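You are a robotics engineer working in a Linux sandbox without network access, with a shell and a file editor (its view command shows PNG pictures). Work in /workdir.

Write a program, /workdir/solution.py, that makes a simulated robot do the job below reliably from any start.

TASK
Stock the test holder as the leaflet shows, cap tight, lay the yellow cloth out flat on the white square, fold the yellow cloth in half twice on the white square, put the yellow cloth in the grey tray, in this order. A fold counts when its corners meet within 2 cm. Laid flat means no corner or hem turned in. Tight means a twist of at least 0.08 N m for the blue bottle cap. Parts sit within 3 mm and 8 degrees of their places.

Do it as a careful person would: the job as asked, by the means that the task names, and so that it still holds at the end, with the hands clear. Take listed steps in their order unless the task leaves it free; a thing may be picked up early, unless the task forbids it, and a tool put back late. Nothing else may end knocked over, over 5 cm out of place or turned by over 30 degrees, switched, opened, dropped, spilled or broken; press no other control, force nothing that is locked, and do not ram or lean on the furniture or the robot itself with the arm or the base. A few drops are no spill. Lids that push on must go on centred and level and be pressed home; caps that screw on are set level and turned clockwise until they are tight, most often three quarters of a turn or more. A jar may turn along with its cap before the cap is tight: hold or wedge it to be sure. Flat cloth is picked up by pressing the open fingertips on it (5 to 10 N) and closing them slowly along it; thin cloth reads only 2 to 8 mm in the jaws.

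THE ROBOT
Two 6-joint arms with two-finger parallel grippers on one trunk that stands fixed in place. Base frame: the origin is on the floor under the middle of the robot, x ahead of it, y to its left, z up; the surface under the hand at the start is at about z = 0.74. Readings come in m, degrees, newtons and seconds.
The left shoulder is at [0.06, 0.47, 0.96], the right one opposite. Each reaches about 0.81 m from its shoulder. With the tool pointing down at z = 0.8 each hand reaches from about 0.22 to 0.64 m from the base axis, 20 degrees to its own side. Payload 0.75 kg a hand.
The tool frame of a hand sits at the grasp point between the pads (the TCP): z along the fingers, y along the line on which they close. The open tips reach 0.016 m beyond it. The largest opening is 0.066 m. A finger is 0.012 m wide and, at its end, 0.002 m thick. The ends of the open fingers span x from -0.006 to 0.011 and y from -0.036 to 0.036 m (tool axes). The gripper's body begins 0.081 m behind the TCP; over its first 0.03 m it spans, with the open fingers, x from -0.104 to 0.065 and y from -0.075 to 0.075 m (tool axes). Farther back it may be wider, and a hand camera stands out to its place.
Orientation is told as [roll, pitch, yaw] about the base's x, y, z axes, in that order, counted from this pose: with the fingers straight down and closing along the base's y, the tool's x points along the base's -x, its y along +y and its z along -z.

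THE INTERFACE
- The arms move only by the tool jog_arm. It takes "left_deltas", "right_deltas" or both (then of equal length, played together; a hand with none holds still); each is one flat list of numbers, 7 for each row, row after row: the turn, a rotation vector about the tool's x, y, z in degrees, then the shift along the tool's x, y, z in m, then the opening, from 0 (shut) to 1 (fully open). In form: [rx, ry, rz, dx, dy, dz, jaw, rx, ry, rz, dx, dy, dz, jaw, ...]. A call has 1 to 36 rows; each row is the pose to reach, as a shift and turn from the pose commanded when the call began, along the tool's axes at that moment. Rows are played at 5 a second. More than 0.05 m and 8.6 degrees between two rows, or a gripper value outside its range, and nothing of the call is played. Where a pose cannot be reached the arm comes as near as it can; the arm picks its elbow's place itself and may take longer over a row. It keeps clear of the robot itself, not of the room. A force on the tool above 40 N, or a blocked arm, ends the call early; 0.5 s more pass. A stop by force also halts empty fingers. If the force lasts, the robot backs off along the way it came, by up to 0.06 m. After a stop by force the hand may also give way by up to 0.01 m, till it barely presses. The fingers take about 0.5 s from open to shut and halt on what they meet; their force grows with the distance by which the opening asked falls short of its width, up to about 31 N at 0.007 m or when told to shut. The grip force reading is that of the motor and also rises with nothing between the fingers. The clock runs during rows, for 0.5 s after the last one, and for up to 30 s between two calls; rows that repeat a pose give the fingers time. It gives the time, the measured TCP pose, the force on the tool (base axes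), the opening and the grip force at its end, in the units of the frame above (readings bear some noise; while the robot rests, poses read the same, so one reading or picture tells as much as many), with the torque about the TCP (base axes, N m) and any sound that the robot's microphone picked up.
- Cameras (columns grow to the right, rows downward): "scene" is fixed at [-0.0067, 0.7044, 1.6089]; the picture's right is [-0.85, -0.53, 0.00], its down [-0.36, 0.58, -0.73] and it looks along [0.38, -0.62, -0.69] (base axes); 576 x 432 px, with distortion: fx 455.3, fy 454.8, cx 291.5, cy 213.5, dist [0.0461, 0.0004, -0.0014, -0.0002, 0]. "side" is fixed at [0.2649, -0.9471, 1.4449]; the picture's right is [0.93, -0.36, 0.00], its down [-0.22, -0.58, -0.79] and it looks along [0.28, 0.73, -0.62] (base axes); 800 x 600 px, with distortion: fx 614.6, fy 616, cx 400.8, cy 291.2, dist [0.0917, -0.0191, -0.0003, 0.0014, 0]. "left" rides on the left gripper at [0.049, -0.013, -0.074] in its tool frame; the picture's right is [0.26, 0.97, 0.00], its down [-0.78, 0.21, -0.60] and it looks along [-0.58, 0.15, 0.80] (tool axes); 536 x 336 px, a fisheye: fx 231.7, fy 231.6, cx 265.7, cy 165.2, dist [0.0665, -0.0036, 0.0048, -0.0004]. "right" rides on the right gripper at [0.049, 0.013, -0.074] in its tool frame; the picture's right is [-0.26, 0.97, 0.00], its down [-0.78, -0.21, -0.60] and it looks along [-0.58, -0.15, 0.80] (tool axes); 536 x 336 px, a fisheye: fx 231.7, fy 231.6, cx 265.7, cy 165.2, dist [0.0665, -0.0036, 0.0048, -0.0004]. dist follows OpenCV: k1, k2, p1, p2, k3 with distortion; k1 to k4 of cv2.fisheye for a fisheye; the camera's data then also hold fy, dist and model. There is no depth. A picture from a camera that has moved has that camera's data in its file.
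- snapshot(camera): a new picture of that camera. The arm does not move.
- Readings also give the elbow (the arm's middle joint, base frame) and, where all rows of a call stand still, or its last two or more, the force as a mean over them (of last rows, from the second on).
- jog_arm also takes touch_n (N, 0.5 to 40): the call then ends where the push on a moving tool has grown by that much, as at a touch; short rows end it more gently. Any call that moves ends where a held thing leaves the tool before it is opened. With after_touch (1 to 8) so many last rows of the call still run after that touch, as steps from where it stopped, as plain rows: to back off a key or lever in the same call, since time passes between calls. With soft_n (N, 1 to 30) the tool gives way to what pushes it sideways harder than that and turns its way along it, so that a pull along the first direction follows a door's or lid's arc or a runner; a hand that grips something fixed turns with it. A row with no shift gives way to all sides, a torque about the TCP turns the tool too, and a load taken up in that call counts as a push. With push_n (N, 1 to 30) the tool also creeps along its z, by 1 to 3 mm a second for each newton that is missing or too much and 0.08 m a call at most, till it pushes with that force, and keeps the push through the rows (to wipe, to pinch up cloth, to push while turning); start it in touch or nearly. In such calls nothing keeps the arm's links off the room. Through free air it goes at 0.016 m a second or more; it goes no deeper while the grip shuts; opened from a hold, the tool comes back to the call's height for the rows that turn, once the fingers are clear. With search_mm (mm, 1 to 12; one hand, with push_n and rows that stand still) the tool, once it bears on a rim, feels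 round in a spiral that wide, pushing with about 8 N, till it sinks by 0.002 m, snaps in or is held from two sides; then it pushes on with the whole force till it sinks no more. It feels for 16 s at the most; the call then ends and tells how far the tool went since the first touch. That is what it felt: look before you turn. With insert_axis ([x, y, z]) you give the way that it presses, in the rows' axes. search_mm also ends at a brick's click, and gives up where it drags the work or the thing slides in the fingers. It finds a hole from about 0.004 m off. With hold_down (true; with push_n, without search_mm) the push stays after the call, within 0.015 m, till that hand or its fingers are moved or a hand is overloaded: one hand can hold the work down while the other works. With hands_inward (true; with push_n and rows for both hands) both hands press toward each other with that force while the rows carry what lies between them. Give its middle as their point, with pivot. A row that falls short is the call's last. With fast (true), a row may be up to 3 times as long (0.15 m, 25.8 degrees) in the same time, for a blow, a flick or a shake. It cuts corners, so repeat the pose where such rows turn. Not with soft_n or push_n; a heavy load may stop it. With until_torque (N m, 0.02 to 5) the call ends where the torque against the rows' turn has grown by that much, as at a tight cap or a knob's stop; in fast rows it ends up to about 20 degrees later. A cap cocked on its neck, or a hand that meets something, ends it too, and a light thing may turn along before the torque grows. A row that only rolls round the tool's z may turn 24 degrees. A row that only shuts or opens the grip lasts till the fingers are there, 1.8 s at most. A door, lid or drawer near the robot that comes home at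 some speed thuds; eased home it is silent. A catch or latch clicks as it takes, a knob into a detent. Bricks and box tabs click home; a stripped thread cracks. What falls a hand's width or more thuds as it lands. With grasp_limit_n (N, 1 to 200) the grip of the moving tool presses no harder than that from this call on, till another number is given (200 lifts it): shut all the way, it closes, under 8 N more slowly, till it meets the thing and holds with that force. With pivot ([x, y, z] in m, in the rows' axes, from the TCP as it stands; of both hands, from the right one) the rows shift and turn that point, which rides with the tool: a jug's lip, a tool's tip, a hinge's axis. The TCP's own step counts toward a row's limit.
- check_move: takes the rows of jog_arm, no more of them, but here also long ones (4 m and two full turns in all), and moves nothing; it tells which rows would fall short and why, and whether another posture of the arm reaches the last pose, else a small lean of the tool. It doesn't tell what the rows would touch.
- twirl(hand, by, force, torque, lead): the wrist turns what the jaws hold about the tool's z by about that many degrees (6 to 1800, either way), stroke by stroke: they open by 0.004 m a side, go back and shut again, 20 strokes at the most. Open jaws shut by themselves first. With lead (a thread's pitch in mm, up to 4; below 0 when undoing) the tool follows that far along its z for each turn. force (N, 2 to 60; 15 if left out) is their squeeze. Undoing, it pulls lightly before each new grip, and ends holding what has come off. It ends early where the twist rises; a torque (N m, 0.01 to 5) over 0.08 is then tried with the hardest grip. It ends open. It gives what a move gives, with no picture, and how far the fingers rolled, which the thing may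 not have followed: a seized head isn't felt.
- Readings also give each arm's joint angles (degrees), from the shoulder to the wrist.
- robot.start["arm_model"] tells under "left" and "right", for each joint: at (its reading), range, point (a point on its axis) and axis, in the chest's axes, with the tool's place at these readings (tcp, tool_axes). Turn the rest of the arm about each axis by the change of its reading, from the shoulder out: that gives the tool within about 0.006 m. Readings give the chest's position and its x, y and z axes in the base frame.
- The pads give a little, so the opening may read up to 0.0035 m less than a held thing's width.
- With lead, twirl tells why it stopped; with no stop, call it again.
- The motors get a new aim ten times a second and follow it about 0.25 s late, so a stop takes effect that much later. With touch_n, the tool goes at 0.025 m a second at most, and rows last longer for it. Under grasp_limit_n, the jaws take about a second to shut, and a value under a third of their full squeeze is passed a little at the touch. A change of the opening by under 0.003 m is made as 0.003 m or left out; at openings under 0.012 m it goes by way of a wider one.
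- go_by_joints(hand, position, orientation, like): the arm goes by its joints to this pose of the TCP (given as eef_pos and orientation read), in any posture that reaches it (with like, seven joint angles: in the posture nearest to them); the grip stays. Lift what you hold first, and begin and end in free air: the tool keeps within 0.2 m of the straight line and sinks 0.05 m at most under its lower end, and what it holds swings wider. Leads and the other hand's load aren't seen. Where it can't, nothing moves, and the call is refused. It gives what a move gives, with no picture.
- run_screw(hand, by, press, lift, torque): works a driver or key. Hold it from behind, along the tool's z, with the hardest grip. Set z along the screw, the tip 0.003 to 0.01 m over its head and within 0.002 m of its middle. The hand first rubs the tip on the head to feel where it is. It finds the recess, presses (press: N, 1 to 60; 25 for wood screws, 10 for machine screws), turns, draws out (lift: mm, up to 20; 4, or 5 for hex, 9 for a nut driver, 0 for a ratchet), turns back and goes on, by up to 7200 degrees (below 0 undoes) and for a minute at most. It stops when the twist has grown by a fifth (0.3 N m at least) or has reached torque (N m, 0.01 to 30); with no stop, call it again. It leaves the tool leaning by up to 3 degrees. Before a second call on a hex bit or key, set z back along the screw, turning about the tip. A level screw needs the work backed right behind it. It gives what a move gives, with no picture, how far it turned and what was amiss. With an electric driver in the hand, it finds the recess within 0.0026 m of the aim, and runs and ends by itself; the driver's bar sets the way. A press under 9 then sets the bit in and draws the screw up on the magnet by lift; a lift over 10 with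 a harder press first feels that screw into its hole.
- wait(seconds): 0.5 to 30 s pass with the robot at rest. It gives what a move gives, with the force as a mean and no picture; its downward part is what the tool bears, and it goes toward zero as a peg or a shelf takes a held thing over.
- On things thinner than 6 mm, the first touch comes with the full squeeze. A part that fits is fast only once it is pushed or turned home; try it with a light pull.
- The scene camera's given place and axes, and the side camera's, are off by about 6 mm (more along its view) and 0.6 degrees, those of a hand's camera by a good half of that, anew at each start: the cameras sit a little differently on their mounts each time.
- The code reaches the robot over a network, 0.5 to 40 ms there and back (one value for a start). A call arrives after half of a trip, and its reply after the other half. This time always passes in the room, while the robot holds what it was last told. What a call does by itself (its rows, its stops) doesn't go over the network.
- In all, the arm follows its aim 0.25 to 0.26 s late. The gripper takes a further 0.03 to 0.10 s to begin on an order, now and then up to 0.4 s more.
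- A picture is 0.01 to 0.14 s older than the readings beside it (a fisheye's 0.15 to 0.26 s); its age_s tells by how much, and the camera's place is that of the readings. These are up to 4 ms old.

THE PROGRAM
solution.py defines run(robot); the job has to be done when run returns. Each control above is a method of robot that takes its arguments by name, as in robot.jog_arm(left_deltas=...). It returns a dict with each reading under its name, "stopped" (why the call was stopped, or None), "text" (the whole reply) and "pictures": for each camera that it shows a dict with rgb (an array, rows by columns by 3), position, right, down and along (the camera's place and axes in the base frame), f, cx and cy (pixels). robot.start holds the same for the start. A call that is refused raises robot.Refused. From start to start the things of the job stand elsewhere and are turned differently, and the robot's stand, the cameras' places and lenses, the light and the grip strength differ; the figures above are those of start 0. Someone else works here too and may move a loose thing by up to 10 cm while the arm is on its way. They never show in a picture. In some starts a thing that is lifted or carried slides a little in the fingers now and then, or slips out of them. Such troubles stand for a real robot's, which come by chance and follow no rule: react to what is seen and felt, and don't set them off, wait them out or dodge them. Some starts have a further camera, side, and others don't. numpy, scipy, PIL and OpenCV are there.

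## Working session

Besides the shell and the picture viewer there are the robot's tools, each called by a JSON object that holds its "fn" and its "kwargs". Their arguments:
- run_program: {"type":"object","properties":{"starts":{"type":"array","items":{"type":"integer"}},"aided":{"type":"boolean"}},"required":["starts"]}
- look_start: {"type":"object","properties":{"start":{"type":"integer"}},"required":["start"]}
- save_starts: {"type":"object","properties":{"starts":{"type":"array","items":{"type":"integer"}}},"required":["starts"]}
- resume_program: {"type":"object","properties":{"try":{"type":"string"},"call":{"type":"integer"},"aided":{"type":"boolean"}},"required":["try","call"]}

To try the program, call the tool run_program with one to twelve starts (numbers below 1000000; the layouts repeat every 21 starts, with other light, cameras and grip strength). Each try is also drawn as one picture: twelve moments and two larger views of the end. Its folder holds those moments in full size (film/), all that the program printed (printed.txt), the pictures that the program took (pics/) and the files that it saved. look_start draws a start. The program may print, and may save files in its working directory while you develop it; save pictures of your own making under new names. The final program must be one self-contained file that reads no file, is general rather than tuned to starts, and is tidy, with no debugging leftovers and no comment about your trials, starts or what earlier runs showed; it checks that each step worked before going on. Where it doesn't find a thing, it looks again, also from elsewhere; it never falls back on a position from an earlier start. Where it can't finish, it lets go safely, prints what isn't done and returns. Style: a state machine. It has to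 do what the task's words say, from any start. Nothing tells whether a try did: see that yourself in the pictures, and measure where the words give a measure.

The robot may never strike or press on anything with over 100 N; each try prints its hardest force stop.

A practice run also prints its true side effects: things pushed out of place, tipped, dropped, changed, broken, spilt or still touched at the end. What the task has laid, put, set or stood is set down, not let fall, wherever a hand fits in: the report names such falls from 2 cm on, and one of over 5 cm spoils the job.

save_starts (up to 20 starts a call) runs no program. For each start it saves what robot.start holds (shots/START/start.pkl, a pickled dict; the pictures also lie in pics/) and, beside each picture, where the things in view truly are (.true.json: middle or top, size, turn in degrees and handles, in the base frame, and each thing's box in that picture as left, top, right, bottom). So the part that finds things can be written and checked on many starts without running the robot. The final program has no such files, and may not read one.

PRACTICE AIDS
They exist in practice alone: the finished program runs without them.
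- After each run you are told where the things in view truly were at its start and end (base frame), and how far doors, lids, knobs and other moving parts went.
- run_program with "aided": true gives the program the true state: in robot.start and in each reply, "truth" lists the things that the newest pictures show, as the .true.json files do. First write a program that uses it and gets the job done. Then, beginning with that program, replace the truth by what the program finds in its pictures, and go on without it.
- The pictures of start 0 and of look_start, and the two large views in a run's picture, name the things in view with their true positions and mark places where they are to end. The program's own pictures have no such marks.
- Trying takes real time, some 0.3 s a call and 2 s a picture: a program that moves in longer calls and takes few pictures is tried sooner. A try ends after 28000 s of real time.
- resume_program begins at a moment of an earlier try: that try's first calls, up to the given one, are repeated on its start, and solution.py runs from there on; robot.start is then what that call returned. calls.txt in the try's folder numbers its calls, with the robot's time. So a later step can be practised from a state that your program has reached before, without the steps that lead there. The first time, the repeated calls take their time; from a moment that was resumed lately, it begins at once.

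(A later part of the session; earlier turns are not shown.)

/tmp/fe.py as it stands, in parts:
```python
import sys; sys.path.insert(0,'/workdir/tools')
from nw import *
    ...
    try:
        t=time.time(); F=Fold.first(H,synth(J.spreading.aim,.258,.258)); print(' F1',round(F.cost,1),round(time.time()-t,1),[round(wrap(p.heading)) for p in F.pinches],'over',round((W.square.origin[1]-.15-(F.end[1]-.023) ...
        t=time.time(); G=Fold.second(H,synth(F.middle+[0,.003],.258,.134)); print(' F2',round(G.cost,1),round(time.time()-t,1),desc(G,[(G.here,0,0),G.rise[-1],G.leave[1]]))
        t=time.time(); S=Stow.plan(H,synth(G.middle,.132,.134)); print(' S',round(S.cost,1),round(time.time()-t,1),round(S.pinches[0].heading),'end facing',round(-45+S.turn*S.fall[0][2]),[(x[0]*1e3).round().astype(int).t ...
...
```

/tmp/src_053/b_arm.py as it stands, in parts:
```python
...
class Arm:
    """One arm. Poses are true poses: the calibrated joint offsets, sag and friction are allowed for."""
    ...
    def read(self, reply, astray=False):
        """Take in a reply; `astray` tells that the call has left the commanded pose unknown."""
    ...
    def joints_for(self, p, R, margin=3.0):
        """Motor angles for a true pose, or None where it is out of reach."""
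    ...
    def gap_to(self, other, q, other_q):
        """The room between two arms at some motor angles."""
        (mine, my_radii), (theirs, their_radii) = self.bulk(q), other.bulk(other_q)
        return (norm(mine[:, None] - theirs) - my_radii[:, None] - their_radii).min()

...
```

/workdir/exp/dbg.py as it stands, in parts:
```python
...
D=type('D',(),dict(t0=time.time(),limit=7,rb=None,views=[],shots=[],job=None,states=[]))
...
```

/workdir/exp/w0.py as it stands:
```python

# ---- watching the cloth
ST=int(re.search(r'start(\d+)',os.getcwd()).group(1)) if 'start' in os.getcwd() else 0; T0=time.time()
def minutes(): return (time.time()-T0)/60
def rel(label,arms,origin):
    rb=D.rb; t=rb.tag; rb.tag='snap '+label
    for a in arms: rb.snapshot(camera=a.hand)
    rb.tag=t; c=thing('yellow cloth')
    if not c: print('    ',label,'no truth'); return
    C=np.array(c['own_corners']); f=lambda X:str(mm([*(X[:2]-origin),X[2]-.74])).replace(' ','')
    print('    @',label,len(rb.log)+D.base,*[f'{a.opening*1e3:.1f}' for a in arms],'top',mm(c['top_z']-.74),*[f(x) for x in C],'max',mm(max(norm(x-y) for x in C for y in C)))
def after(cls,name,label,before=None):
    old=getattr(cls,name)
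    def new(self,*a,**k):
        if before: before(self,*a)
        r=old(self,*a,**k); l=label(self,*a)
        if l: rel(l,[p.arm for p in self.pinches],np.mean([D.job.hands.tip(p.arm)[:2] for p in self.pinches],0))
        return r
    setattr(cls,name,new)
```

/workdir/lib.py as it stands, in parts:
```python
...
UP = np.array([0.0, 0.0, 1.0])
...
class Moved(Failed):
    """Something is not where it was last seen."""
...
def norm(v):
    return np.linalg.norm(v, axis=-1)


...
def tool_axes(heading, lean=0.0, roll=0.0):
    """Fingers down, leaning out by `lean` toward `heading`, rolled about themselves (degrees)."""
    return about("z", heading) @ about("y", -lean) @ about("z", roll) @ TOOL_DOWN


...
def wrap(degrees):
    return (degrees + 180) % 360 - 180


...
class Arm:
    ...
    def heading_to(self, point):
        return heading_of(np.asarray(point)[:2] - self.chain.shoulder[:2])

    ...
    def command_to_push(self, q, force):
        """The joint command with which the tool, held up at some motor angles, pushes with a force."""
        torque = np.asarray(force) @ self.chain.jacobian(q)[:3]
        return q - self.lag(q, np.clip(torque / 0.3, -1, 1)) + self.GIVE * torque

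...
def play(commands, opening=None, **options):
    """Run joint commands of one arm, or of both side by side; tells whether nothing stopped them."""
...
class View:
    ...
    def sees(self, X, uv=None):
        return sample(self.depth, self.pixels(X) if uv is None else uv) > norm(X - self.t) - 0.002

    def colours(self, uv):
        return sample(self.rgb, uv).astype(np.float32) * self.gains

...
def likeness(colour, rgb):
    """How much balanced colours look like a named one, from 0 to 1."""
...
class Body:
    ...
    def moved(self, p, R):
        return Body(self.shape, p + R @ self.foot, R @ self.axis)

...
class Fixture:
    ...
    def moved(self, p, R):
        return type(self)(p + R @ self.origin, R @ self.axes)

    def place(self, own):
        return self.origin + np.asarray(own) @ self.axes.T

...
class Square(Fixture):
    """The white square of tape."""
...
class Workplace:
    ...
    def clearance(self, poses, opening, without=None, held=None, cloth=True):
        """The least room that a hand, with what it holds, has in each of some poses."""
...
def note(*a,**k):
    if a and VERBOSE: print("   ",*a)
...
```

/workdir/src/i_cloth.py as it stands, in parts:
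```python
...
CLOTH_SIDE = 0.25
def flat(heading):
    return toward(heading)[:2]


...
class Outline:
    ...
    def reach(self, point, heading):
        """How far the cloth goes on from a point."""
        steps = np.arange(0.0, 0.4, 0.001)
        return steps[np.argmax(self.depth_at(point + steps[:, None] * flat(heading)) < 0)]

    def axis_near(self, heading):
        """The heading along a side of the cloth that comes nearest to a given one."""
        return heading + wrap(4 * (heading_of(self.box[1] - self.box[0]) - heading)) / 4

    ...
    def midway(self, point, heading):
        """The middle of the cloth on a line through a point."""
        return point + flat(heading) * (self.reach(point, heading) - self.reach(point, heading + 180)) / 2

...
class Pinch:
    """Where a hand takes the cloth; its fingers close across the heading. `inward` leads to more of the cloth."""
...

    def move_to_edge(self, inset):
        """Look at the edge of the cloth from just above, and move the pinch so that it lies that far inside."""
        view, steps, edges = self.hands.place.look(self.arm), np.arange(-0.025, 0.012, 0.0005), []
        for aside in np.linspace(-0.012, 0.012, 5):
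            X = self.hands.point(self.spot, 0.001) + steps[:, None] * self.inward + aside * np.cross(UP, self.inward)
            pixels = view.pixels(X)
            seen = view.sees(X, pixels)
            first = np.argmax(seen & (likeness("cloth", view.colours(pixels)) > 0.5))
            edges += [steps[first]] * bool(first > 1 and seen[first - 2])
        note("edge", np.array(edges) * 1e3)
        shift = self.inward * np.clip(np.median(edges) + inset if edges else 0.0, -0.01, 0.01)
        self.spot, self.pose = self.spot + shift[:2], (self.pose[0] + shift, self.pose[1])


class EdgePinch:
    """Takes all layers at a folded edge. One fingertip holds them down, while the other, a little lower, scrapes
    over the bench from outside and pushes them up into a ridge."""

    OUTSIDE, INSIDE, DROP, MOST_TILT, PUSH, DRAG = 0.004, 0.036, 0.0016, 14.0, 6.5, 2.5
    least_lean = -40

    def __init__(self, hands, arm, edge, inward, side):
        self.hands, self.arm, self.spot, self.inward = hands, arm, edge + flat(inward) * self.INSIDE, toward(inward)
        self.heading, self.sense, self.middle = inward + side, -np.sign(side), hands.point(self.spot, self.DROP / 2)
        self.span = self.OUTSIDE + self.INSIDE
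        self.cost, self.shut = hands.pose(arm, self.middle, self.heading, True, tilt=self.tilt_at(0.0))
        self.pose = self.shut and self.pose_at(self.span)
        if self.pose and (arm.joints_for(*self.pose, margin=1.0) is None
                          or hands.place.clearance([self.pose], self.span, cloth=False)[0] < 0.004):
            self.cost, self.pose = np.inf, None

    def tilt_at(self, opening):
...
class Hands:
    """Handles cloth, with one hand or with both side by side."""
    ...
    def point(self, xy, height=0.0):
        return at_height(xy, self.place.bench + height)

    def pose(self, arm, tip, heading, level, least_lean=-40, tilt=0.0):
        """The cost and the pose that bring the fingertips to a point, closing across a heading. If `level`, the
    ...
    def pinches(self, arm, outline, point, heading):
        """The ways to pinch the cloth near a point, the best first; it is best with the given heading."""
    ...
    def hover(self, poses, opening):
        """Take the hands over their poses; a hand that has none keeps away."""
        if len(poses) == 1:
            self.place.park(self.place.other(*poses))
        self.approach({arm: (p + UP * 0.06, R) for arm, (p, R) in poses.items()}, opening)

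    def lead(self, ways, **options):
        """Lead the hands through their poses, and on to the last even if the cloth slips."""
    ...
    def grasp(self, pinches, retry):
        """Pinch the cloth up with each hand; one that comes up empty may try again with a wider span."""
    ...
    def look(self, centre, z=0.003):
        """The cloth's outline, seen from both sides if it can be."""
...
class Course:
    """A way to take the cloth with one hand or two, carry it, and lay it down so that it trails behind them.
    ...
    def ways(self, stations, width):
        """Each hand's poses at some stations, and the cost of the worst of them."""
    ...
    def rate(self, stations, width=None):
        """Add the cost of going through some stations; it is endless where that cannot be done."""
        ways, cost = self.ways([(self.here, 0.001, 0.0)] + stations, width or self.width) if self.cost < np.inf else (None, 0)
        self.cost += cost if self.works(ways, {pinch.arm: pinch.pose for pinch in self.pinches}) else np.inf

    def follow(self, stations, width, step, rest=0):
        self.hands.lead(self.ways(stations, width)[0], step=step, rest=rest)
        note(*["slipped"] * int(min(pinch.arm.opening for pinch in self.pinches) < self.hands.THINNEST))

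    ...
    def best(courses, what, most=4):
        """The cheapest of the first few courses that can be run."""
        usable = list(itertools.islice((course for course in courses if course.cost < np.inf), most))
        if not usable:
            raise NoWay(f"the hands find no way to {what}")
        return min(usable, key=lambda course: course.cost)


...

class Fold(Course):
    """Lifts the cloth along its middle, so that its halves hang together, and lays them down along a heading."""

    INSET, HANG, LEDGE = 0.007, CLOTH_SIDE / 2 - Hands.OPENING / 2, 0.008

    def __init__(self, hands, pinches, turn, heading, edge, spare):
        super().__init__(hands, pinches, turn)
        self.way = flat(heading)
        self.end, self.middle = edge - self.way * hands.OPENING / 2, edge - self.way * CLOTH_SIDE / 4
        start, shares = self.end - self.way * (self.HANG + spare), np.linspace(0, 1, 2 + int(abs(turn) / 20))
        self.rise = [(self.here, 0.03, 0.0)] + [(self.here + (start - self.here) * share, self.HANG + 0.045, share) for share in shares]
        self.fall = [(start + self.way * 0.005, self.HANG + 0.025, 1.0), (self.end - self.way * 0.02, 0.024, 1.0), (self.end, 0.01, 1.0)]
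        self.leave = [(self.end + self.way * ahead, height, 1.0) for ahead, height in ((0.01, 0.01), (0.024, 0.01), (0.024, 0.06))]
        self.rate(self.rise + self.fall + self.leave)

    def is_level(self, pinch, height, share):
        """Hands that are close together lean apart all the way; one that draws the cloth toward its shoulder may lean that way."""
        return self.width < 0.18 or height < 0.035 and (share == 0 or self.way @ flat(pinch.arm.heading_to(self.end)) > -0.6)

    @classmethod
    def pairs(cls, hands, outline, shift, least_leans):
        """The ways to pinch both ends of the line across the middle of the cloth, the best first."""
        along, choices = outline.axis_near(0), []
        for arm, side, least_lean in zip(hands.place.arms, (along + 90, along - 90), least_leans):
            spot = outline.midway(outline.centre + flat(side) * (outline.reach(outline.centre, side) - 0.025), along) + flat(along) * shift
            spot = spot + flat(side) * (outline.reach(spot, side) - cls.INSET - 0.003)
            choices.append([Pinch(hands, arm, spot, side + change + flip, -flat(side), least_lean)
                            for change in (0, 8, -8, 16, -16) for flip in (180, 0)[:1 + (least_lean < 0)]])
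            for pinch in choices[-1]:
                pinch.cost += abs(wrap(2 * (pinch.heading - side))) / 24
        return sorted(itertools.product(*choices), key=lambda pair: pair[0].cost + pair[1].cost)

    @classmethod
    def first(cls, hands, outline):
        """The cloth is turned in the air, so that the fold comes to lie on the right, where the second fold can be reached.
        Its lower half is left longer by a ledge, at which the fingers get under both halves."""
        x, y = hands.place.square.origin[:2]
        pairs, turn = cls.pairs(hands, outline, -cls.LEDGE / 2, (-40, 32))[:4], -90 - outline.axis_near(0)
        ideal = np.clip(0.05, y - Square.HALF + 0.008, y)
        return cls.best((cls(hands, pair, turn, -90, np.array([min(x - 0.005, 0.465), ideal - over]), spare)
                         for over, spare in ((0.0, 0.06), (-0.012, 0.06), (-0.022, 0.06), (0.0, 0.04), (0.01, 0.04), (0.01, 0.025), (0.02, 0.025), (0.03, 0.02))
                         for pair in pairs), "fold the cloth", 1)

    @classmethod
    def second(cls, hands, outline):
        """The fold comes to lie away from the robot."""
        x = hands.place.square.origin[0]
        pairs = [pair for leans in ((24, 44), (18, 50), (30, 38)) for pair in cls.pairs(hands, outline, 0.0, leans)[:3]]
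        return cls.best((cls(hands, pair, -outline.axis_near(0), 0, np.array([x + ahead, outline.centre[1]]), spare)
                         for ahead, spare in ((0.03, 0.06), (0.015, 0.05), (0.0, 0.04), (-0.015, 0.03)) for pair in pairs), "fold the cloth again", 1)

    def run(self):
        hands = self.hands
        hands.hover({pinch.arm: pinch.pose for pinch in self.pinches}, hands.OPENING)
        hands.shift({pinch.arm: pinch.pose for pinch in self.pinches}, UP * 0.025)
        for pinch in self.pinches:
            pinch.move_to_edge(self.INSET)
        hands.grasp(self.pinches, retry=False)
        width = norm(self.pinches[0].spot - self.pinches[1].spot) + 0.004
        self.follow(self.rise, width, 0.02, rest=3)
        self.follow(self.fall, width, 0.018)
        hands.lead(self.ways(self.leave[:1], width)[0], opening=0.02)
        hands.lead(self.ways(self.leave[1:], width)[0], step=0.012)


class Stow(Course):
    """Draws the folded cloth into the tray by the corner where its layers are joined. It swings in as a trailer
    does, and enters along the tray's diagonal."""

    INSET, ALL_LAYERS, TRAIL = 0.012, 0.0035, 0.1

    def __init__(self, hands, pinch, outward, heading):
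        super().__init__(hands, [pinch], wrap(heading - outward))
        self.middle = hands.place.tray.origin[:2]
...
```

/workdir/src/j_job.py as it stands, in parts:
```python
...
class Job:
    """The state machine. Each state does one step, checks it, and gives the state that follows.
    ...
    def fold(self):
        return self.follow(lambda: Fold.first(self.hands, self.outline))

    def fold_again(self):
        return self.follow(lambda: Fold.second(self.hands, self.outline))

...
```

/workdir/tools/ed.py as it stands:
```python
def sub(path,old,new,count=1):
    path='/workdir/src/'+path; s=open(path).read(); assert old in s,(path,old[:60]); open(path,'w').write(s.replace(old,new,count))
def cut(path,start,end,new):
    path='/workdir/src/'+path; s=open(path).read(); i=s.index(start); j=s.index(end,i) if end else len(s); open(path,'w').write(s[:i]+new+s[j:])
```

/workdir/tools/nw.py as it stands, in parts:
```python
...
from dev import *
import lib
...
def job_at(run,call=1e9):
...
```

View /workdir/view/b.png

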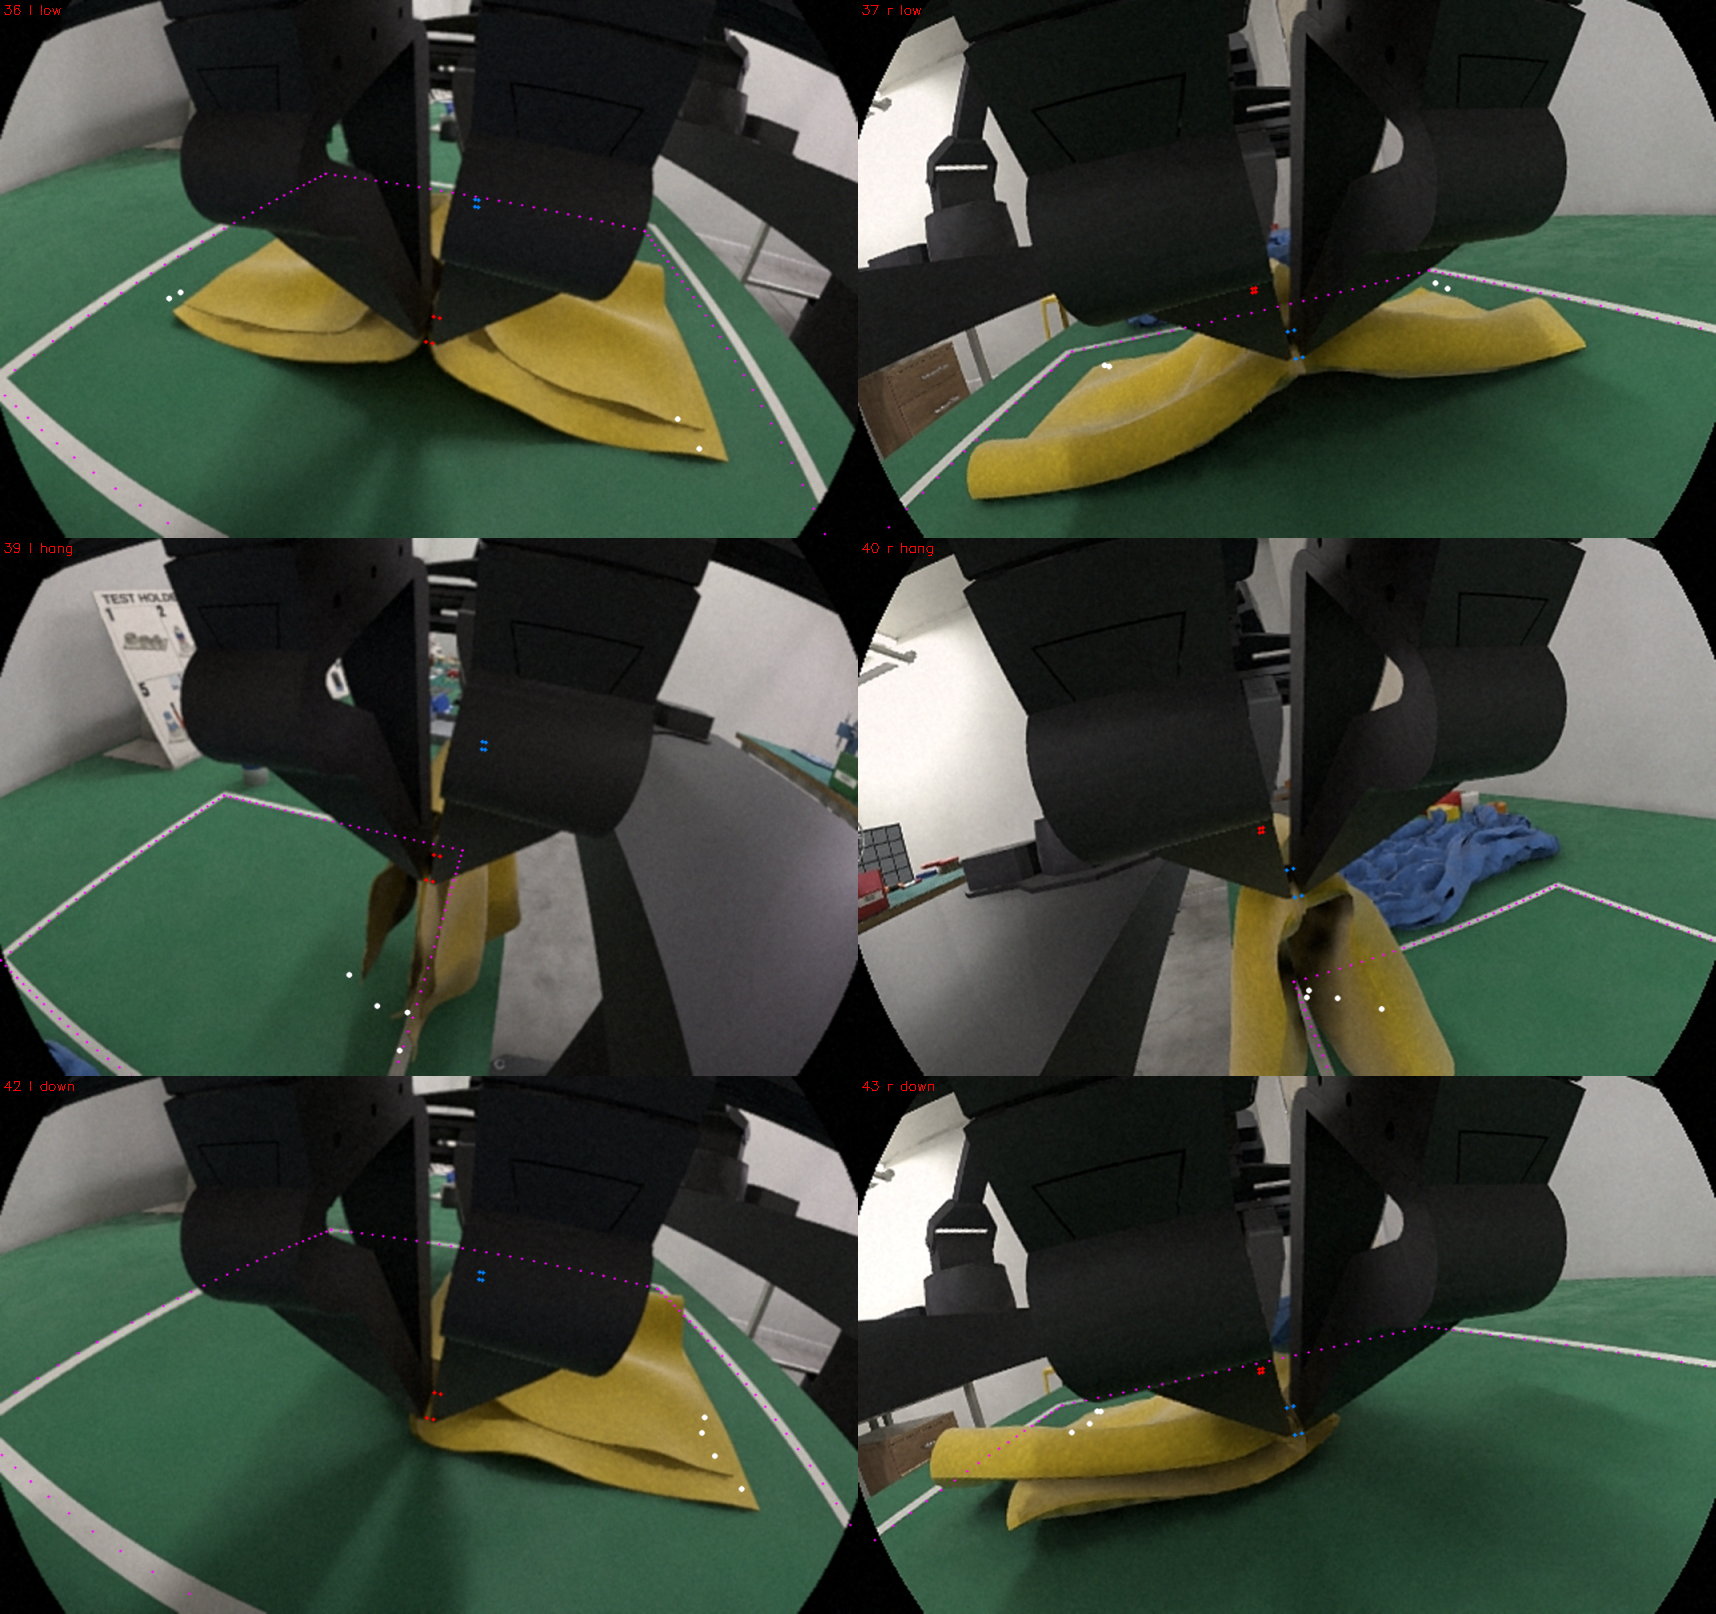

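View /workdir/view/a.png

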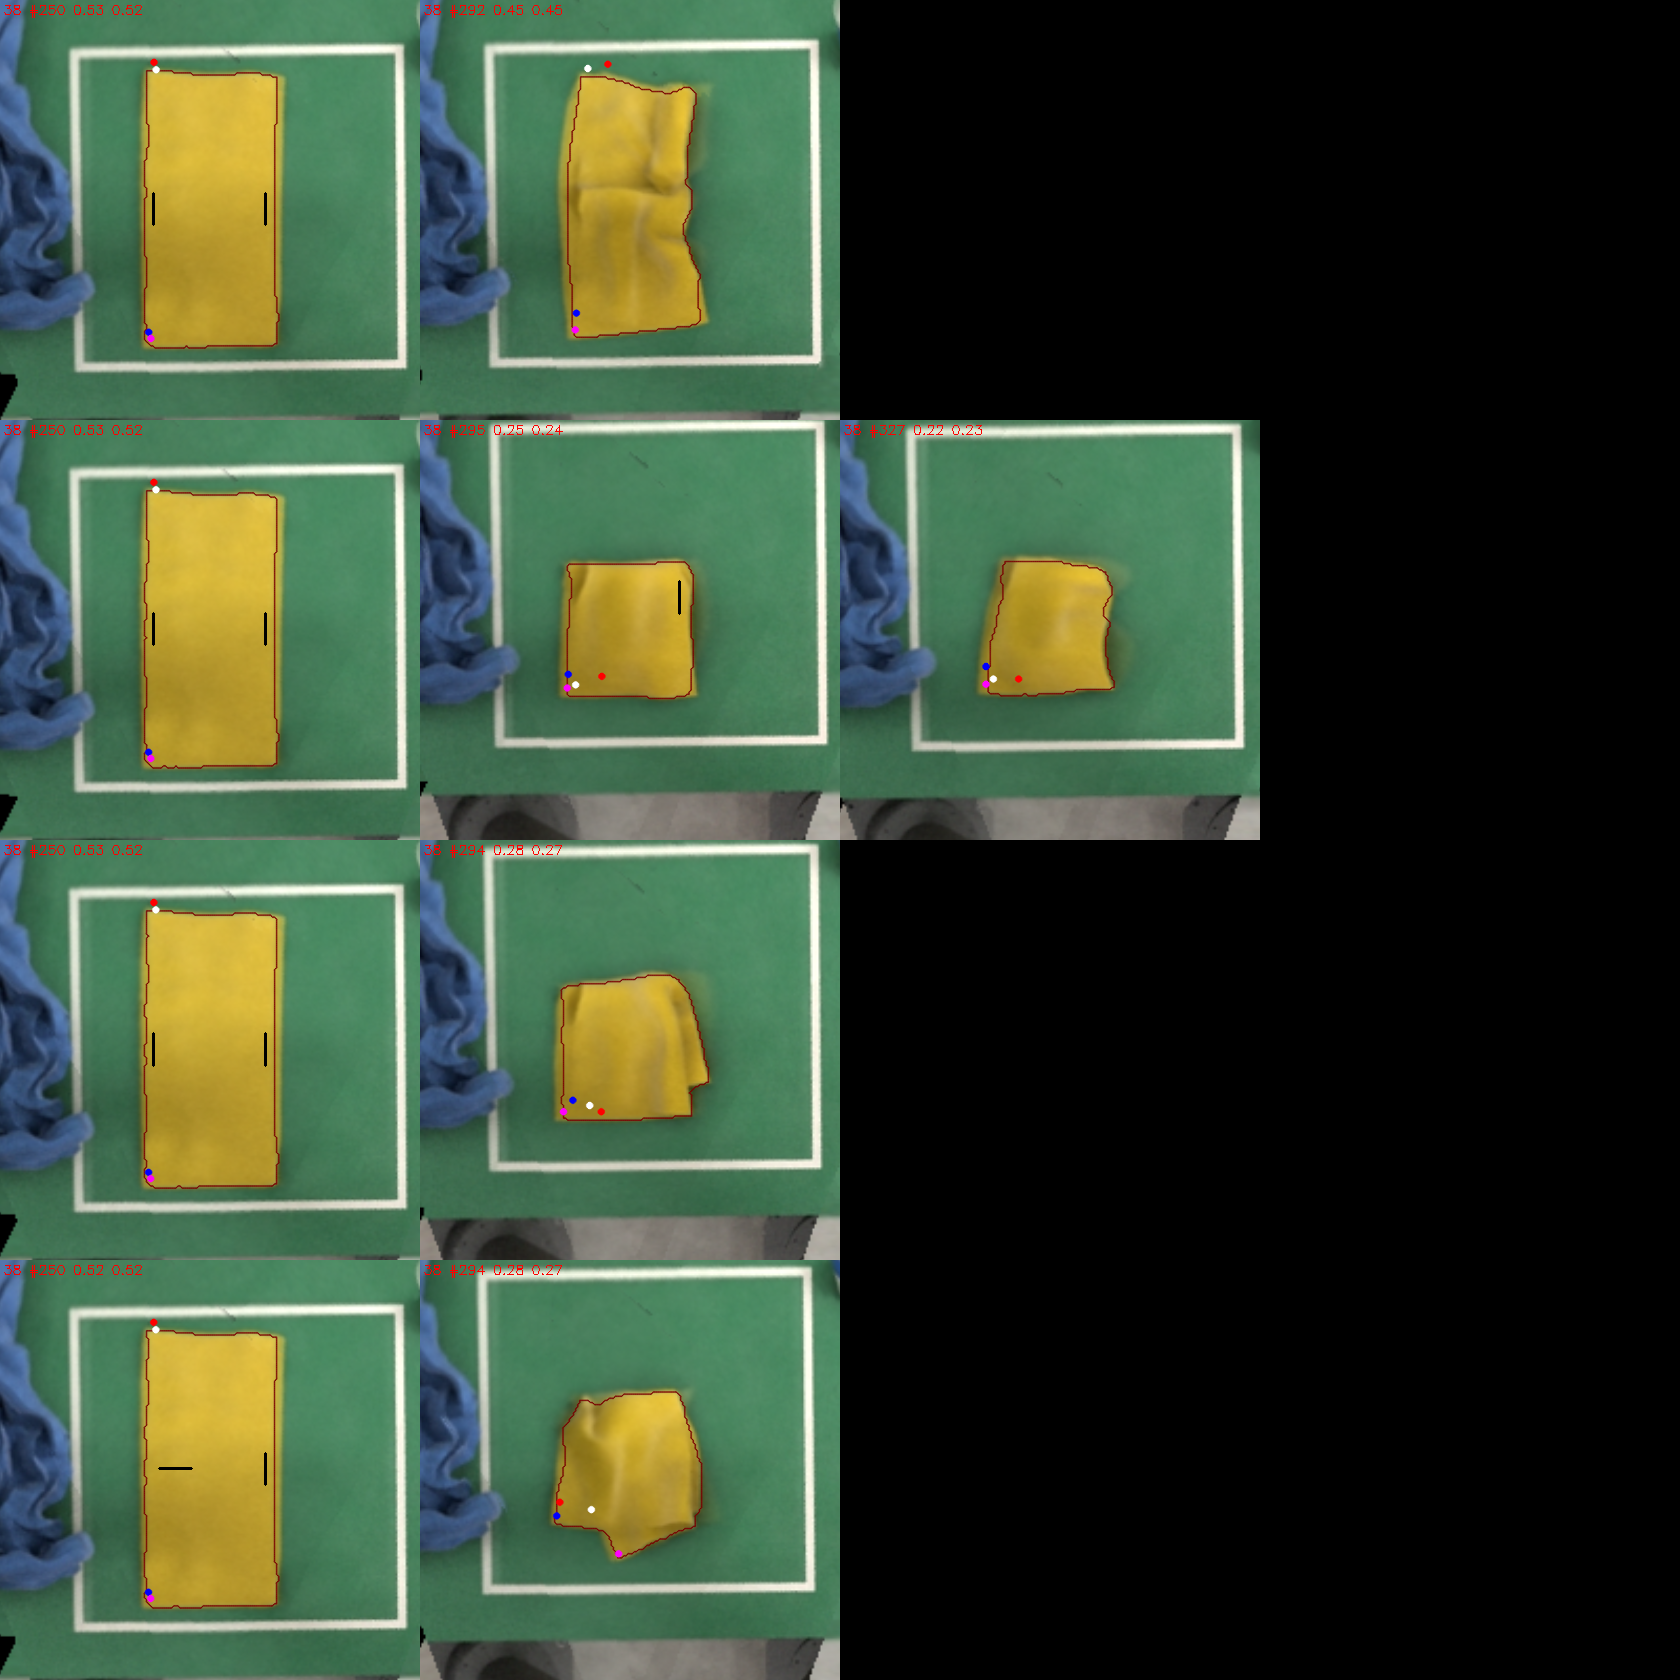

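```bash
cd /workdir; grep -n -B2 -A22 "def gap_to" src/b_arm.py; grep -n -A16 "^def hand_\|^HAND_\|^def finger_distance\|^def tool_axes" src/*.py | cut -d- -f3- | cut -c1-170 | head -90; cat > /tmp/fe4.py <<'EOF'
import sys; sys.argv=sys.argv[:1]
exec(open('/tmp/fe.py').read().split('for run in')[0])
J=job_at('055_start38',240); W=J.place; H=J.hands; W.heap[:]=0; W.loose=[]; L,R_=W.arms
def q(arm,tip,way,lean,turn):
    R=tool_axes(way,lean,turn); p=np.array(tip)-R@H.TIP; return arm.joints_for(p,R),p,R
for x,z in ((.425,.742),(.28,.885),(.47,.75)):
  print('x',x)
  for ll in (-15,-8,0,8,16,24):
    row=[]
    for lt in (0,180):
      for rl in (44,50,55,62):
        a,pa,Ra=q(L,[x,.181,z],-90,ll,lt); b,pb,Rb=q(R_,[x,.068,z],90,rl,0)
        row.append('  --' if a is None or b is None else f'{Arm.gap_to(L,R_,a,b)*1e3:4.0f}')
      row.append('|')
    print(f'{ll:4}',*row)
print([round(W.clearance([q(R_,[.425,.068,.742],90,rl,0)[1:]],.046,cloth=False)[0]*1e3,1) for rl in (44,50,55,58,62)])
EOF
python3 /tmp/fe4.py
```

```text
152-        return np.vstack([p + HAND_BALLS[:, :3] @ R.T, links]), np.r_[HAND_BALLS[:, 3], np.full(len(links), 0.05)]
153-
154:    def gap_to(self, other, q, other_q):
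155-        """The room between two arms at some motor angles."""
156-        (mine, my_radii), (theirs, their_radii) = self.bulk(q), other.bulk(other_q)
157-        return (norm(mine[:, None] - theirs) - my_radii[:, None] - their_radii).min()
158-
159-    def heading_to(self, point):
160-        return heading_of(np.asarray(point)[:2] - self.chain.shoulder[:2])
161-
162-    def distance_to(self, point):
163-        return norm(np.asarray(point)[..., :2] - self.chain.shoulder[:2])
164-
165-    def lag(self, q, direction):
166-        """How far the joints rest from their command after moving in a direction (-1 to 1 for each)."""
167-        shoulder, elbow = self.chain.weight_torque(q)
168-        sag = np.array([0.0, 0.171 * shoulder, 0.163 * elbow, 0.0, 0.03, 0.0])
169-        friction = np.array([0.26, 0.101 * abs(shoulder), 0.40, 0.10, 0.08, 0.32])
170-        return np.radians(sag - friction * direction)
171-
172-    def commands_for(self, path):
173-        """Joint commands that lead along a path of motor angles."""
174-        commands, before, middle = [], self.q, self.lag(self.q, 0)
175-        direction = np.clip((self.q - self.command - middle) / (self.lag(self.q, 1) - middle), -1, 1)
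176-        for q in path:
src/a_geometry.py:71:def tool_axes(heading, lean=0.0, roll=0.0):
    """Fingers down, leaning out by `lean` toward `heading`, rolled about themselves (degrees)."""
    return about("z", heading) @ about("y", -lean) @ about("z", roll) @ TOOL_DOWN


def from_angles(angles):
    return about("z", angles[2]) @ about("y", angles[1]) @ about("x", angles[0]) @ TOOL_DOWN


def to_angles(R):
    M = R @ TOOL_DOWN
    return np.degrees([np.arctan2(M[2, 1], M[2, 2]), -np.arcsin(np.clip(M[2, 0], -1, 1)), np.arctan2(M[1, 0], M[0, 0])])


def between(first, second, share):
    """The pose some share of the way from one pose to another."""
    (p0, R0), (p1, R1) = first, second

50, -90, 36], [0, 50, -90, 36], [0, 0, -100, 45],
                               [48, 0, -85, 32], [-80, 0, -105, 38], [-80, 0, -135, 38]])


src/b_arm.py:13:def finger_distance(X, opening):
    """Roughly how far points, in tool axes, lie from the fingers."""
    x, y, z = X[..., 0], np.abs(X[..., 1]) - opening / 2, X[..., 2]
    low, high, inner, outer = (np.interp(z, FINGER[0], column) for column in FINGER[1:])
    return np.maximum.reduce([low - x, x - high, inner - y, y - outer, z - FINGER[0, -1]])


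src/b_arm.py:20:def hand_points(opening):
    """Points all over a hand, in tool axes, and the room that each should keep."""
    fingers = [[x, side * (y + opening / 2), z] for z in (0.016, 0.01, 0.002, -0.008, -0.02, -0.036, -0.052, -0.07)
               for low, high, *faces in [[np.interp(z, FINGER[0], column) for column in FINGER[1:]]]
               for x in np.linspace(low, high, 4) for y in faces for side in (-1, 1)]
    blocks = [((-25, 25), range(-75, 76, 25), (-78, -103)), ((40, 65), (-25, 0, 25), (-80, -100)),
              ((-108, -85, -60), (-28, 0, 28), (-98, -140)), ((-38, 0, 38), (-38, 0, 38), (-140, -200))]
    body = 0.001 * np.array([point for block in blocks for point in itertools.product(*block)])
    return np.vstack([fingers, body]), np.r_[np.zeros(len(fingers)), np.full(len(body), 0.008)]


class Chain:
    """The kinematics of one arm, as its motors tell them."""

    USED = [0, 1, 3, 4, 5, 6]
    MASSES = np.array([0.79, 0.32, 0.41, 0.12, 0.6])

x 0.425
 -15  -49  -40  -30  -15 |   11   22   27   34 |
  -8  -42  -28  -16    1 |   25   35   40   47 |
   0  -23   -7    5   21 |   33   46   56   62 |
   8   -4   10   22   38 |   44   58   68   78 |
  16   14   29   41   58 |   58   71   81   83 |
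  24   33   48   61   78 |   72   82   83   85 |
x 0.28
 -15  -49  -40  -30  -15 |   11   22   27   34 |
  -8  -42  -28  -16    1 |   25   35   40   47 |
   0  -23   -7    5   21 |   33   46   56   62 |
   8   -4   10   22   38 |   44   58   68   78 |
  16   14   29   41   58 |   58   71   81   83 |
  24   33   48   61   78 |   72   82   83   85 |
x 0.47
 -15  -49  -40  -30  -15 |   11   22   27   34 |
  -8  -42  -28  -16    1 |   25   35   40   47 |
   0  -23   -7    5   21 |   33   46   56   62 |
   8   -4   10   22   38 |   44   58   68   78 |
  16   14   29   41   58 |   58   71   81   83 |
  24   33   48   61   78 |   72   82   83   85 |
[np.float64(26.6), np.float64(14.9), np.float64(5.0), np.float64(-1.0), np.float64(-8.9)]
```

```bash
cd /workdir; cat > /tmp/e.py <<'EOF'
import sys; sys.path.insert(0,'/workdir/tools')
from ed import *
F='i_cloth.py'
cut(F,'    def move_to_edge(self, inset):','class EdgePinch:','''    def move_to_edge(self, inset):
        """Look at the edge of the cloth from just above, and move the pinch so that the lowest corners of the
        fingertips come down that far inside. Gives how far inward it was moved."""
        view, steps, edges = self.hands.place.look(self.arm), np.arange(-0.025, 0.015, 0.0005), []
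        for aside in np.linspace(-0.012, 0.012, 5):
            X = self.hands.point(self.spot, 0.001) + steps[:, None] * self.inward + aside * np.cross(UP, self.inward)
            pixels = view.pixels(X)
            seen = view.sees(X, pixels)
            first = np.argmax(seen & (likeness("cloth", view.colours(pixels)) > 0.5))
            edges += [steps[first]] * bool(first > 1 and seen[first - 2])
        note("edge", np.array(edges) * 1e3)
        across = self.pose[1][:, 0]
        corner = -np.sign(across[2]) * across @ self.inward * self.hands.TIP_WIDTH / 2
        shift = np.clip(np.median(edges) + inset - corner if edges else 0.0, -0.012, 0.012)
        self.spot, self.pose = self.spot + self.inward[:2] * shift, (self.pose[0] + self.inward * shift, self.pose[1])
        return shift

    def push_back(self, start, end):
        """Slide the upper layer inward with the open fingertips, between two distances from the pinch. Gives how far it went."""
        hands, arm, (p, R), push = self.hands, self.arm, self.pose, -UP * 3.0
        hands.shift({arm: self.pose}, self.inward * start + UP * 0.005, step=0.015)
        play({arm: [arm.command_to_push(arm.joints_for(p + self.inward * start, R, margin=-9.0), push)]})
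        before = arm.pose[0]
        hands.shift({arm: self.pose}, self.inward * end, step=0.005, force=push + self.inward * 2.0)
        gone = (arm.pose[0] - before) @ self.inward
        note("pushed back", (before - p) * 1e3, (arm.pose[0] - p) * 1e3)
        hands.lead({arm: [(p + self.inward * end + UP * 0.015, R), (p + UP * 0.025, R)]}, step=0.015)
        return gone


''')
cut(F,'class Fold(Course):','class Stow(Course):','''class Fold(Course):
    """Lifts the cloth along its middle, so that its halves hang together, and lays them down along a heading."""

    HANG = CLOTH_SIDE / 2 - Hands.OPENING / 2

    def __init__(self, hands, pinches, turn, heading, edge, spare):
        super().__init__(hands, pinches, turn)
        self.way = flat(heading)
        self.end, self.middle = edge - self.way * hands.OPENING / 2, edge - self.way * CLOTH_SIDE / 4
        start, shares = self.end - self.way * (self.HANG + spare), np.linspace(0, 1, 2 + int(abs(turn) / 20))
        self.rise = [(self.here, 0.03, 0.0)] + [(self.here + (start - self.here) * share, self.HANG + 0.045, share) for share in shares]
        self.fall = [(start + self.way * 0.005, self.HANG + 0.025, 1.0), (self.end - self.way * 0.02, 0.024, 1.0), (self.end, 0.01, 1.0)]
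        self.leave = [(self.end + self.way * ahead, height, 1.0) for ahead, height in ((0.01, 0.01), (0.024, 0.01), (0.024, 0.06))]
        self.rate(self.rise + self.fall + self.leave)

    @staticmethod
    def pairs(hands, outline, shift, flips, least_leans):
        """The ways to pinch both ends of the line across the middle of the cloth, the best first."""
        along, choices = outline.axis_near(0), []
        for arm, side, own_flips, least_lean in zip(hands.place.arms, (along + 90, along - 90), flips, least_leans):
            spot = outline.midway(outline.centre + flat(side) * (outline.reach(outline.centre, side) - 0.025), along) + flat(along) * shift
            spot = spot + flat(side) * (outline.reach(spot, side) - 0.008)
            choices.append([Pinch(hands, arm, spot, side + change + flip, -flat(side), least_lean)
                            for change in (0, 8, -8, 16, -16) for flip in own_flips])
            for pinch in choices[-1]:
                pinch.cost += abs(wrap(2 * (pinch.heading - side))) / 24
        return sorted(itertools.product(*choices), key=lambda pair: pair[0].cost + pair[1].cost)

    def aim(self):
        for pinch, inset in zip(self.pinches, self.INSETS):
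            pinch.move_to_edge(inset)

    def run(self):
        hands = self.hands
        hands.hover({pinch.arm: pinch.pose for pinch in self.pinches}, hands.OPENING)
        hands.shift({pinch.arm: pinch.pose for pinch in self.pinches}, UP * 0.025)
        self.aim()
        hands.grasp(self.pinches, retry=False)
        width = norm(self.pinches[0].spot - self.pinches[1].spot) + self.SPREAD
        self.follow(self.rise, width, 0.02, rest=3)
        self.follow(self.fall, width, 0.018)
        hands.lead(self.ways(self.leave[:1], width)[0], opening=0.02)
        hands.lead(self.ways(self.leave[1:], width)[0], step=0.012)


class FirstFold(Fold):
    """The cloth is turned in the air, so that the fold comes to lie on the right, where the second fold can be reached."""

    INSETS, SPREAD, SHIFT = (0.0045, 0.0045), 0.004, -0.003

    def is_level(self, pinch, height, share):
        """A hand that draws the cloth toward its shoulder may lean that way."""
        return height < 0.035 and (share == 0 or self.way @ flat(pinch.arm.heading_to(self.end)) > -0.6)

    @classmethod
    def plan(cls, hands, outline):
        x, y = hands.place.square.origin[:2]
        pairs, turn = cls.pairs(hands, outline, cls.SHIFT, ((180, 0), (180,)), (-40, 32))[:4], -90 - outline.axis_near(0)
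        ideal = np.clip(0.05, y - Square.HALF + 0.008, y)
        return cls.best((cls(hands, pair, turn, -90, np.array([min(x - 0.005, 0.465), ideal - over]), spare)
                         for over, spare in ((0.0, 0.06), (-0.012, 0.06), (-0.022, 0.06), (0.0, 0.04), (0.01, 0.04), (0.01, 0.025), (0.02, 0.025), (0.03, 0.02))
                         for pair in pairs), "fold the cloth", 1)


class SecondFold(Fold):
    """The fold comes to lie away from the robot. Fingertips take only the layer that they press on, so at the open
    edge the upper layer is first pushed back from a ledge of the lower one."""

    INSETS, SPREAD, LEDGE = (0.0042, 0.0055), 0.003, 0.008

    def is_level(self, pinch, height, share):
        return True

    @classmethod
    def plan(cls, hands, outline):
        x = hands.place.square.origin[0]
        pairs = [pair for leans in ((12, 44), (12, 50), (6, 40)) for pair in cls.pairs(hands, outline, 0.0, ((0,), (180,)), leans)[:3]]
        return cls.best((cls(hands, pair, -outline.axis_near(0), 0, np.array([x + ahead, outline.centre[1]]), spare)
                         for ahead, spare in ((0.03, 0.06), (0.015, 0.05), (0.0, 0.04), (-0.015, 0.03)) for pair in pairs), "fold the cloth again", 1)

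    def aim(self):
        super().aim()
        pinch, ledge = self.pinches[0], 0.0
        for _ in range(3):
            ledge += pinch.push_back(ledge + 0.007, self.LEDGE + 0.009) - pinch.move_to_edge(self.INSETS[0])
            note("ledge", ledge)
            if ledge > self.LEDGE - 0.002:
                return
        raise Moved("the lower layer is not to be seen")


''')
sub('j_job.py','lambda: Fold.first(self.hands, self.outline)','lambda: FirstFold.plan(self.hands, self.outline)')
sub('j_job.py','lambda: Fold.second(self.hands, self.outline)','lambda: SecondFold.plan(self.hands, self.outline)')
EOF
python3 /tmp/e.py
cat > exp/w2.py <<'EOF'
D.limit=12
Stow.ALL_LAYERS=0.001
def _follow(self,st,width,step,rest=0):
    arms=[p.arm for p in self.pinches]
    if st is self.rise:
        Course.follow(self,st[:1],width,step); rel('low',arms,self.here); Course.follow(self,st[1:],width,step,rest); rel('hang',arms,st[-1][0])
    else: Course.follow(self,st,width,step,rest); rel('down',arms,self.end)
Fold.follow=_follow
_m=Pinch.move_to_edge
def _mte(self,inset):
    t=D.rb.tag; D.rb.tag='snap edge'; r=_m(self,inset); D.rb.tag=t; return r
Pinch.move_to_edge=_mte
after(Stow,'follow',lambda s,st,*a:'carried' if st is s.carry else 'rise' if st is s.rise else None)
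def _stop(self): print('SPREAD'); return None
_stop.__name__='spread'; Job.spread=_stop
def _check(self): print('STOWED',minutes()); return None
_check.__name__='check_holder'; Job.check_holder=_check
def _choose(self): return self.inspect_cloth
_choose.__name__='choose_part'; Job.choose_part=_choose; Job.stocked=property(lambda s:bool(s.place.goals))
EOF
echo "Job.stow=_stop" > exp/w4.py
python3 tools/build.py dev exp/w0.py exp/w2.py exp/w4.py; sed -i 's/Fold.first(/FirstFold.plan(/; s/Fold.second(/SecondFold.plan(/' /tmp/fe.py; python3 /tmp/fe.py 045_start0 045_start2 045_start1 045_start11 | cut -c1-230
```

```text
== 045_start0 sq [0.48 0.04] aim [0.48 0.04] tray [ 0.4  -0.49] 9
 F1 2.8 0.8 [90, 90] over -150 l[587 228]l16h-25 r[343 228]l52h68 | l[587  42]l39h0 r[343  42]l33h61
 F2 3.3 0.4 l[464 168]l13h90 r[464  48]l45h82 | l[325 168]l14h90 r[325  48]l46h82 | l[511 168]l13h90 r[511  48]l45h82
 S 2.0 0.2 80 end facing -120 [[485, 16], [494, -79], [495, -184], [483, -293], [453, -399], [402, -495]] r[479  58]l31h80 | r[ 363 -543]l1h5
== 045_start2 sq [0.49 0.1 ] aim [0.49 0.09] tray [ 0.42 -0.45] 6
 F1 2.9 0.8 [90, 90] over -103 l[587 235]l16h-24 r[343 235]l54h68 | l[587  49]l37h0 r[343  49]l33h61
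 F2 3.0 1.4 l[464 176]l13h90 r[464  56]l45h82 | l[333 176]l14h90 r[333  56]l46h82 | l[509 176]l13h90 r[509  56]l45h82
 S 2.3 0.2 80 end facing -121 [[484, 25], [497, -67], [504, -166], [498, -267], [473, -364], [423, -453]] r[477  66]l33h80 | r[ 382 -499]l5h4
== 045_start1 sq [0.44 0.28] aim [0.42 0.26] tray [ 0.36 -0.23] 1
 F1 4.8 4.8 [-90, 82] over 12 l[556 273]l16h-22 r[312 273]l60h71 | l[556 122]l15h0 r[312 122]l33h67
 F2 4.1 1.1 l[434 248]l7h90 r[434 128]l41h74 | l[284 248]l8h90 r[284 128]l42h74 | l[470 248]l7h90 r[470 128]l55h74
   the hands find no way to reach the tray
== 045_start11 sq [0.44 0.19] aim [0.44 0.19] tray [ 0.36 -0.34] 2
 F1 2.7 0.8 [90, 90] over -8 l[553 235]l16h-25 r[309 235]l52h71 | l[553  49]l27h0 r[309  49]l33h64
 F2 2.5 0.3 l[432 176]l13h90 r[432  56]l45h90 | l[281 176]l14h90 r[281  56]l46h90 | l[467 176]l13h90 r[467  56]l45h90
 S 1.8 0.3 90 end facing -126 [[441, 21], [452, -56], [455, -130], [444, -203], [414, -275], [359, -345]] r[434  60]l25h90 | r[ 315 -386]l1h-171
```

{"fn": "resume_program", "kwargs": {"try": "055_start38", "call": 235, "aided": true}}

```text
start 38: the program ran to its end; ended at 456 s after 58 calls; force stops 0; side effects: none; picture: runs/060_start38/film.png
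truly, at the start (base frame, m): cleaner bottle middle [0.572, -0.107, 0.776], turned 79.0 degrees; black loupe middle [0.518, -0.3, 0.755], turned -3.0 degrees; orange brush middle [0.579, -0.196, 0.745], turned -164.0 degrees; green test cell middle [0.571, -0.294, 0.765], turned 42.0 degrees; green test cell middle [0.657, -0.187, 0.765], turned -159.0 degrees; green test cell middle [0.662, -0.395, 0.765], turned -113.0 degrees; blue bottle cap middle [0.62, -0.387, 0.747], turned -159.0 degrees; yellow cloth middle [0.33, -0.18, 0.76], its own corners [[0.309, -0.111, 0.741], [0.261, -0.184, 0.741], [0.305, -0.255, 0.741], [0.412, -0.165, 0.74]], 26% lying open; white square top [0.435, 0.09, 0.74], turned -90.0 degrees; grey tray top [0.341, -0.456, 0.743], turned -91.0 degrees; grey tray middle [0.341, -0.456, 0.751], turned -91.0 degrees; green safe speaker middle [0.347, -0.586, 0.756], turned -90.0 degrees; silver power switch middle [0.305, -0.586, 0.757], turned -90.0 degrees; green safe speaker middle [0.347, -0.622, 0.756], turned -90.0 degrees; silver power switch middle [0.305, -0.622, 0.757], turned -90.0 degrees; white parts board middle [0.325, -0.64, 0.747], turned -90.0 degrees
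truly, at the end (base frame, m): cleaner bottle middle [0.572, -0.107, 0.776], turned 79.0 degrees; black loupe middle [0.518, -0.3, 0.755], turned -3.0 degrees; orange brush middle [0.579, -0.196, 0.745], turned -164.0 degrees; green test cell middle [0.571, -0.294, 0.765], turned 42.0 degrees; green test cell middle [0.657, -0.187, 0.765], turned -159.0 degrees; green test cell middle [0.662, -0.395, 0.765], turned -113.0 degrees; blue bottle cap middle [0.62, -0.387, 0.747], turned -159.0 degrees; yellow cloth middle [0.394, 0.111, 0.748], its own corners [[0.363, 0.142, 0.741], [0.325, 0.173, 0.741], [0.335, 0.189, 0.741], [0.334, 0.151, 0.741]], 28% lying open; white square top [0.435, 0.09, 0.74], turned -90.0 degrees; grey tray top [0.341, -0.456, 0.743], turned -91.0 degrees; blue t-shirt middle [0.505, 0.417, 0.757], its own corners (two of the hem, then the upper outer ends) [[0.349, 0.239, 0.767], [0.602, 0.361, 0.796], [0.644, 0.41, 0.799], [0.304, 0.541, 0.744]], the middle of its top edge [0.587, 0.537, 0.757], 30% lying open
```

```bash
cd /workdir; cat runs/060_start38/out.txt | cut -c1-220; python3 tools/ov.py 060_start38 0:10 >/dev/null
```

```text
RESUMED /workdir/runs/055_start38/states.pkl inspect_cloth
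250 398.2 CLOTH 1 0.53  [425, 123] 0 [268, 262, 264] [130, 127, 127] gaps [4, 7, 2, 4] sq 135 tray 642 
    true open 0.52 top 7 d3 [7, 8, 250, 256, 257, 263] dxy [6, 7, 250, 256, 257, 263] z [5, 3, 1, 3]
   SecondFold 2.6 [('l', [426, 179], 90), ('r', [426, 68], 90)] turn 0 way [1. 0.]
      edge [-8.  -8.  -8.5 -8.  -8. ]
      edge [-11.  -11.  -11.  -11.  -10.5]
      pushed back [ 0.016 -7.46   2.687] [  2.339 -15.746   2.621]
      edge [2. 2. 2. 2. 2.]
      ledge 0.0062267124973248815
      took 0.046 [('l', 0.0017), ('r', 0.0017)]
    @ low 271 1.7 1.7 top 50 [108,30,2] [-85,63,3] [-98,67,1] [107,42,6] max 209
    @ hang 274 1.7 1.7 top 162 [41,7,39] [4,42,26] [0,59,27] [28,28,34] max 67
    @ down 277 1.7 1.7 top 27 [-72,19,1] [-113,50,1] [-101,66,1] [-101,28,1] max 55
293 455.8 CLOTH None 0.28  [382, 118] -6 [138, 149, 138] [129, 127, 124] gaps [7, 19, 17, 9] sq 125 tray 645 
    true open 0.28 top 25 d3 [19, 24, 30, 38, 49, 55] dxy [19, 24, 30, 38, 49, 55] z [1, 1, 1, 1]
SPREAD
END 293 455.8
```

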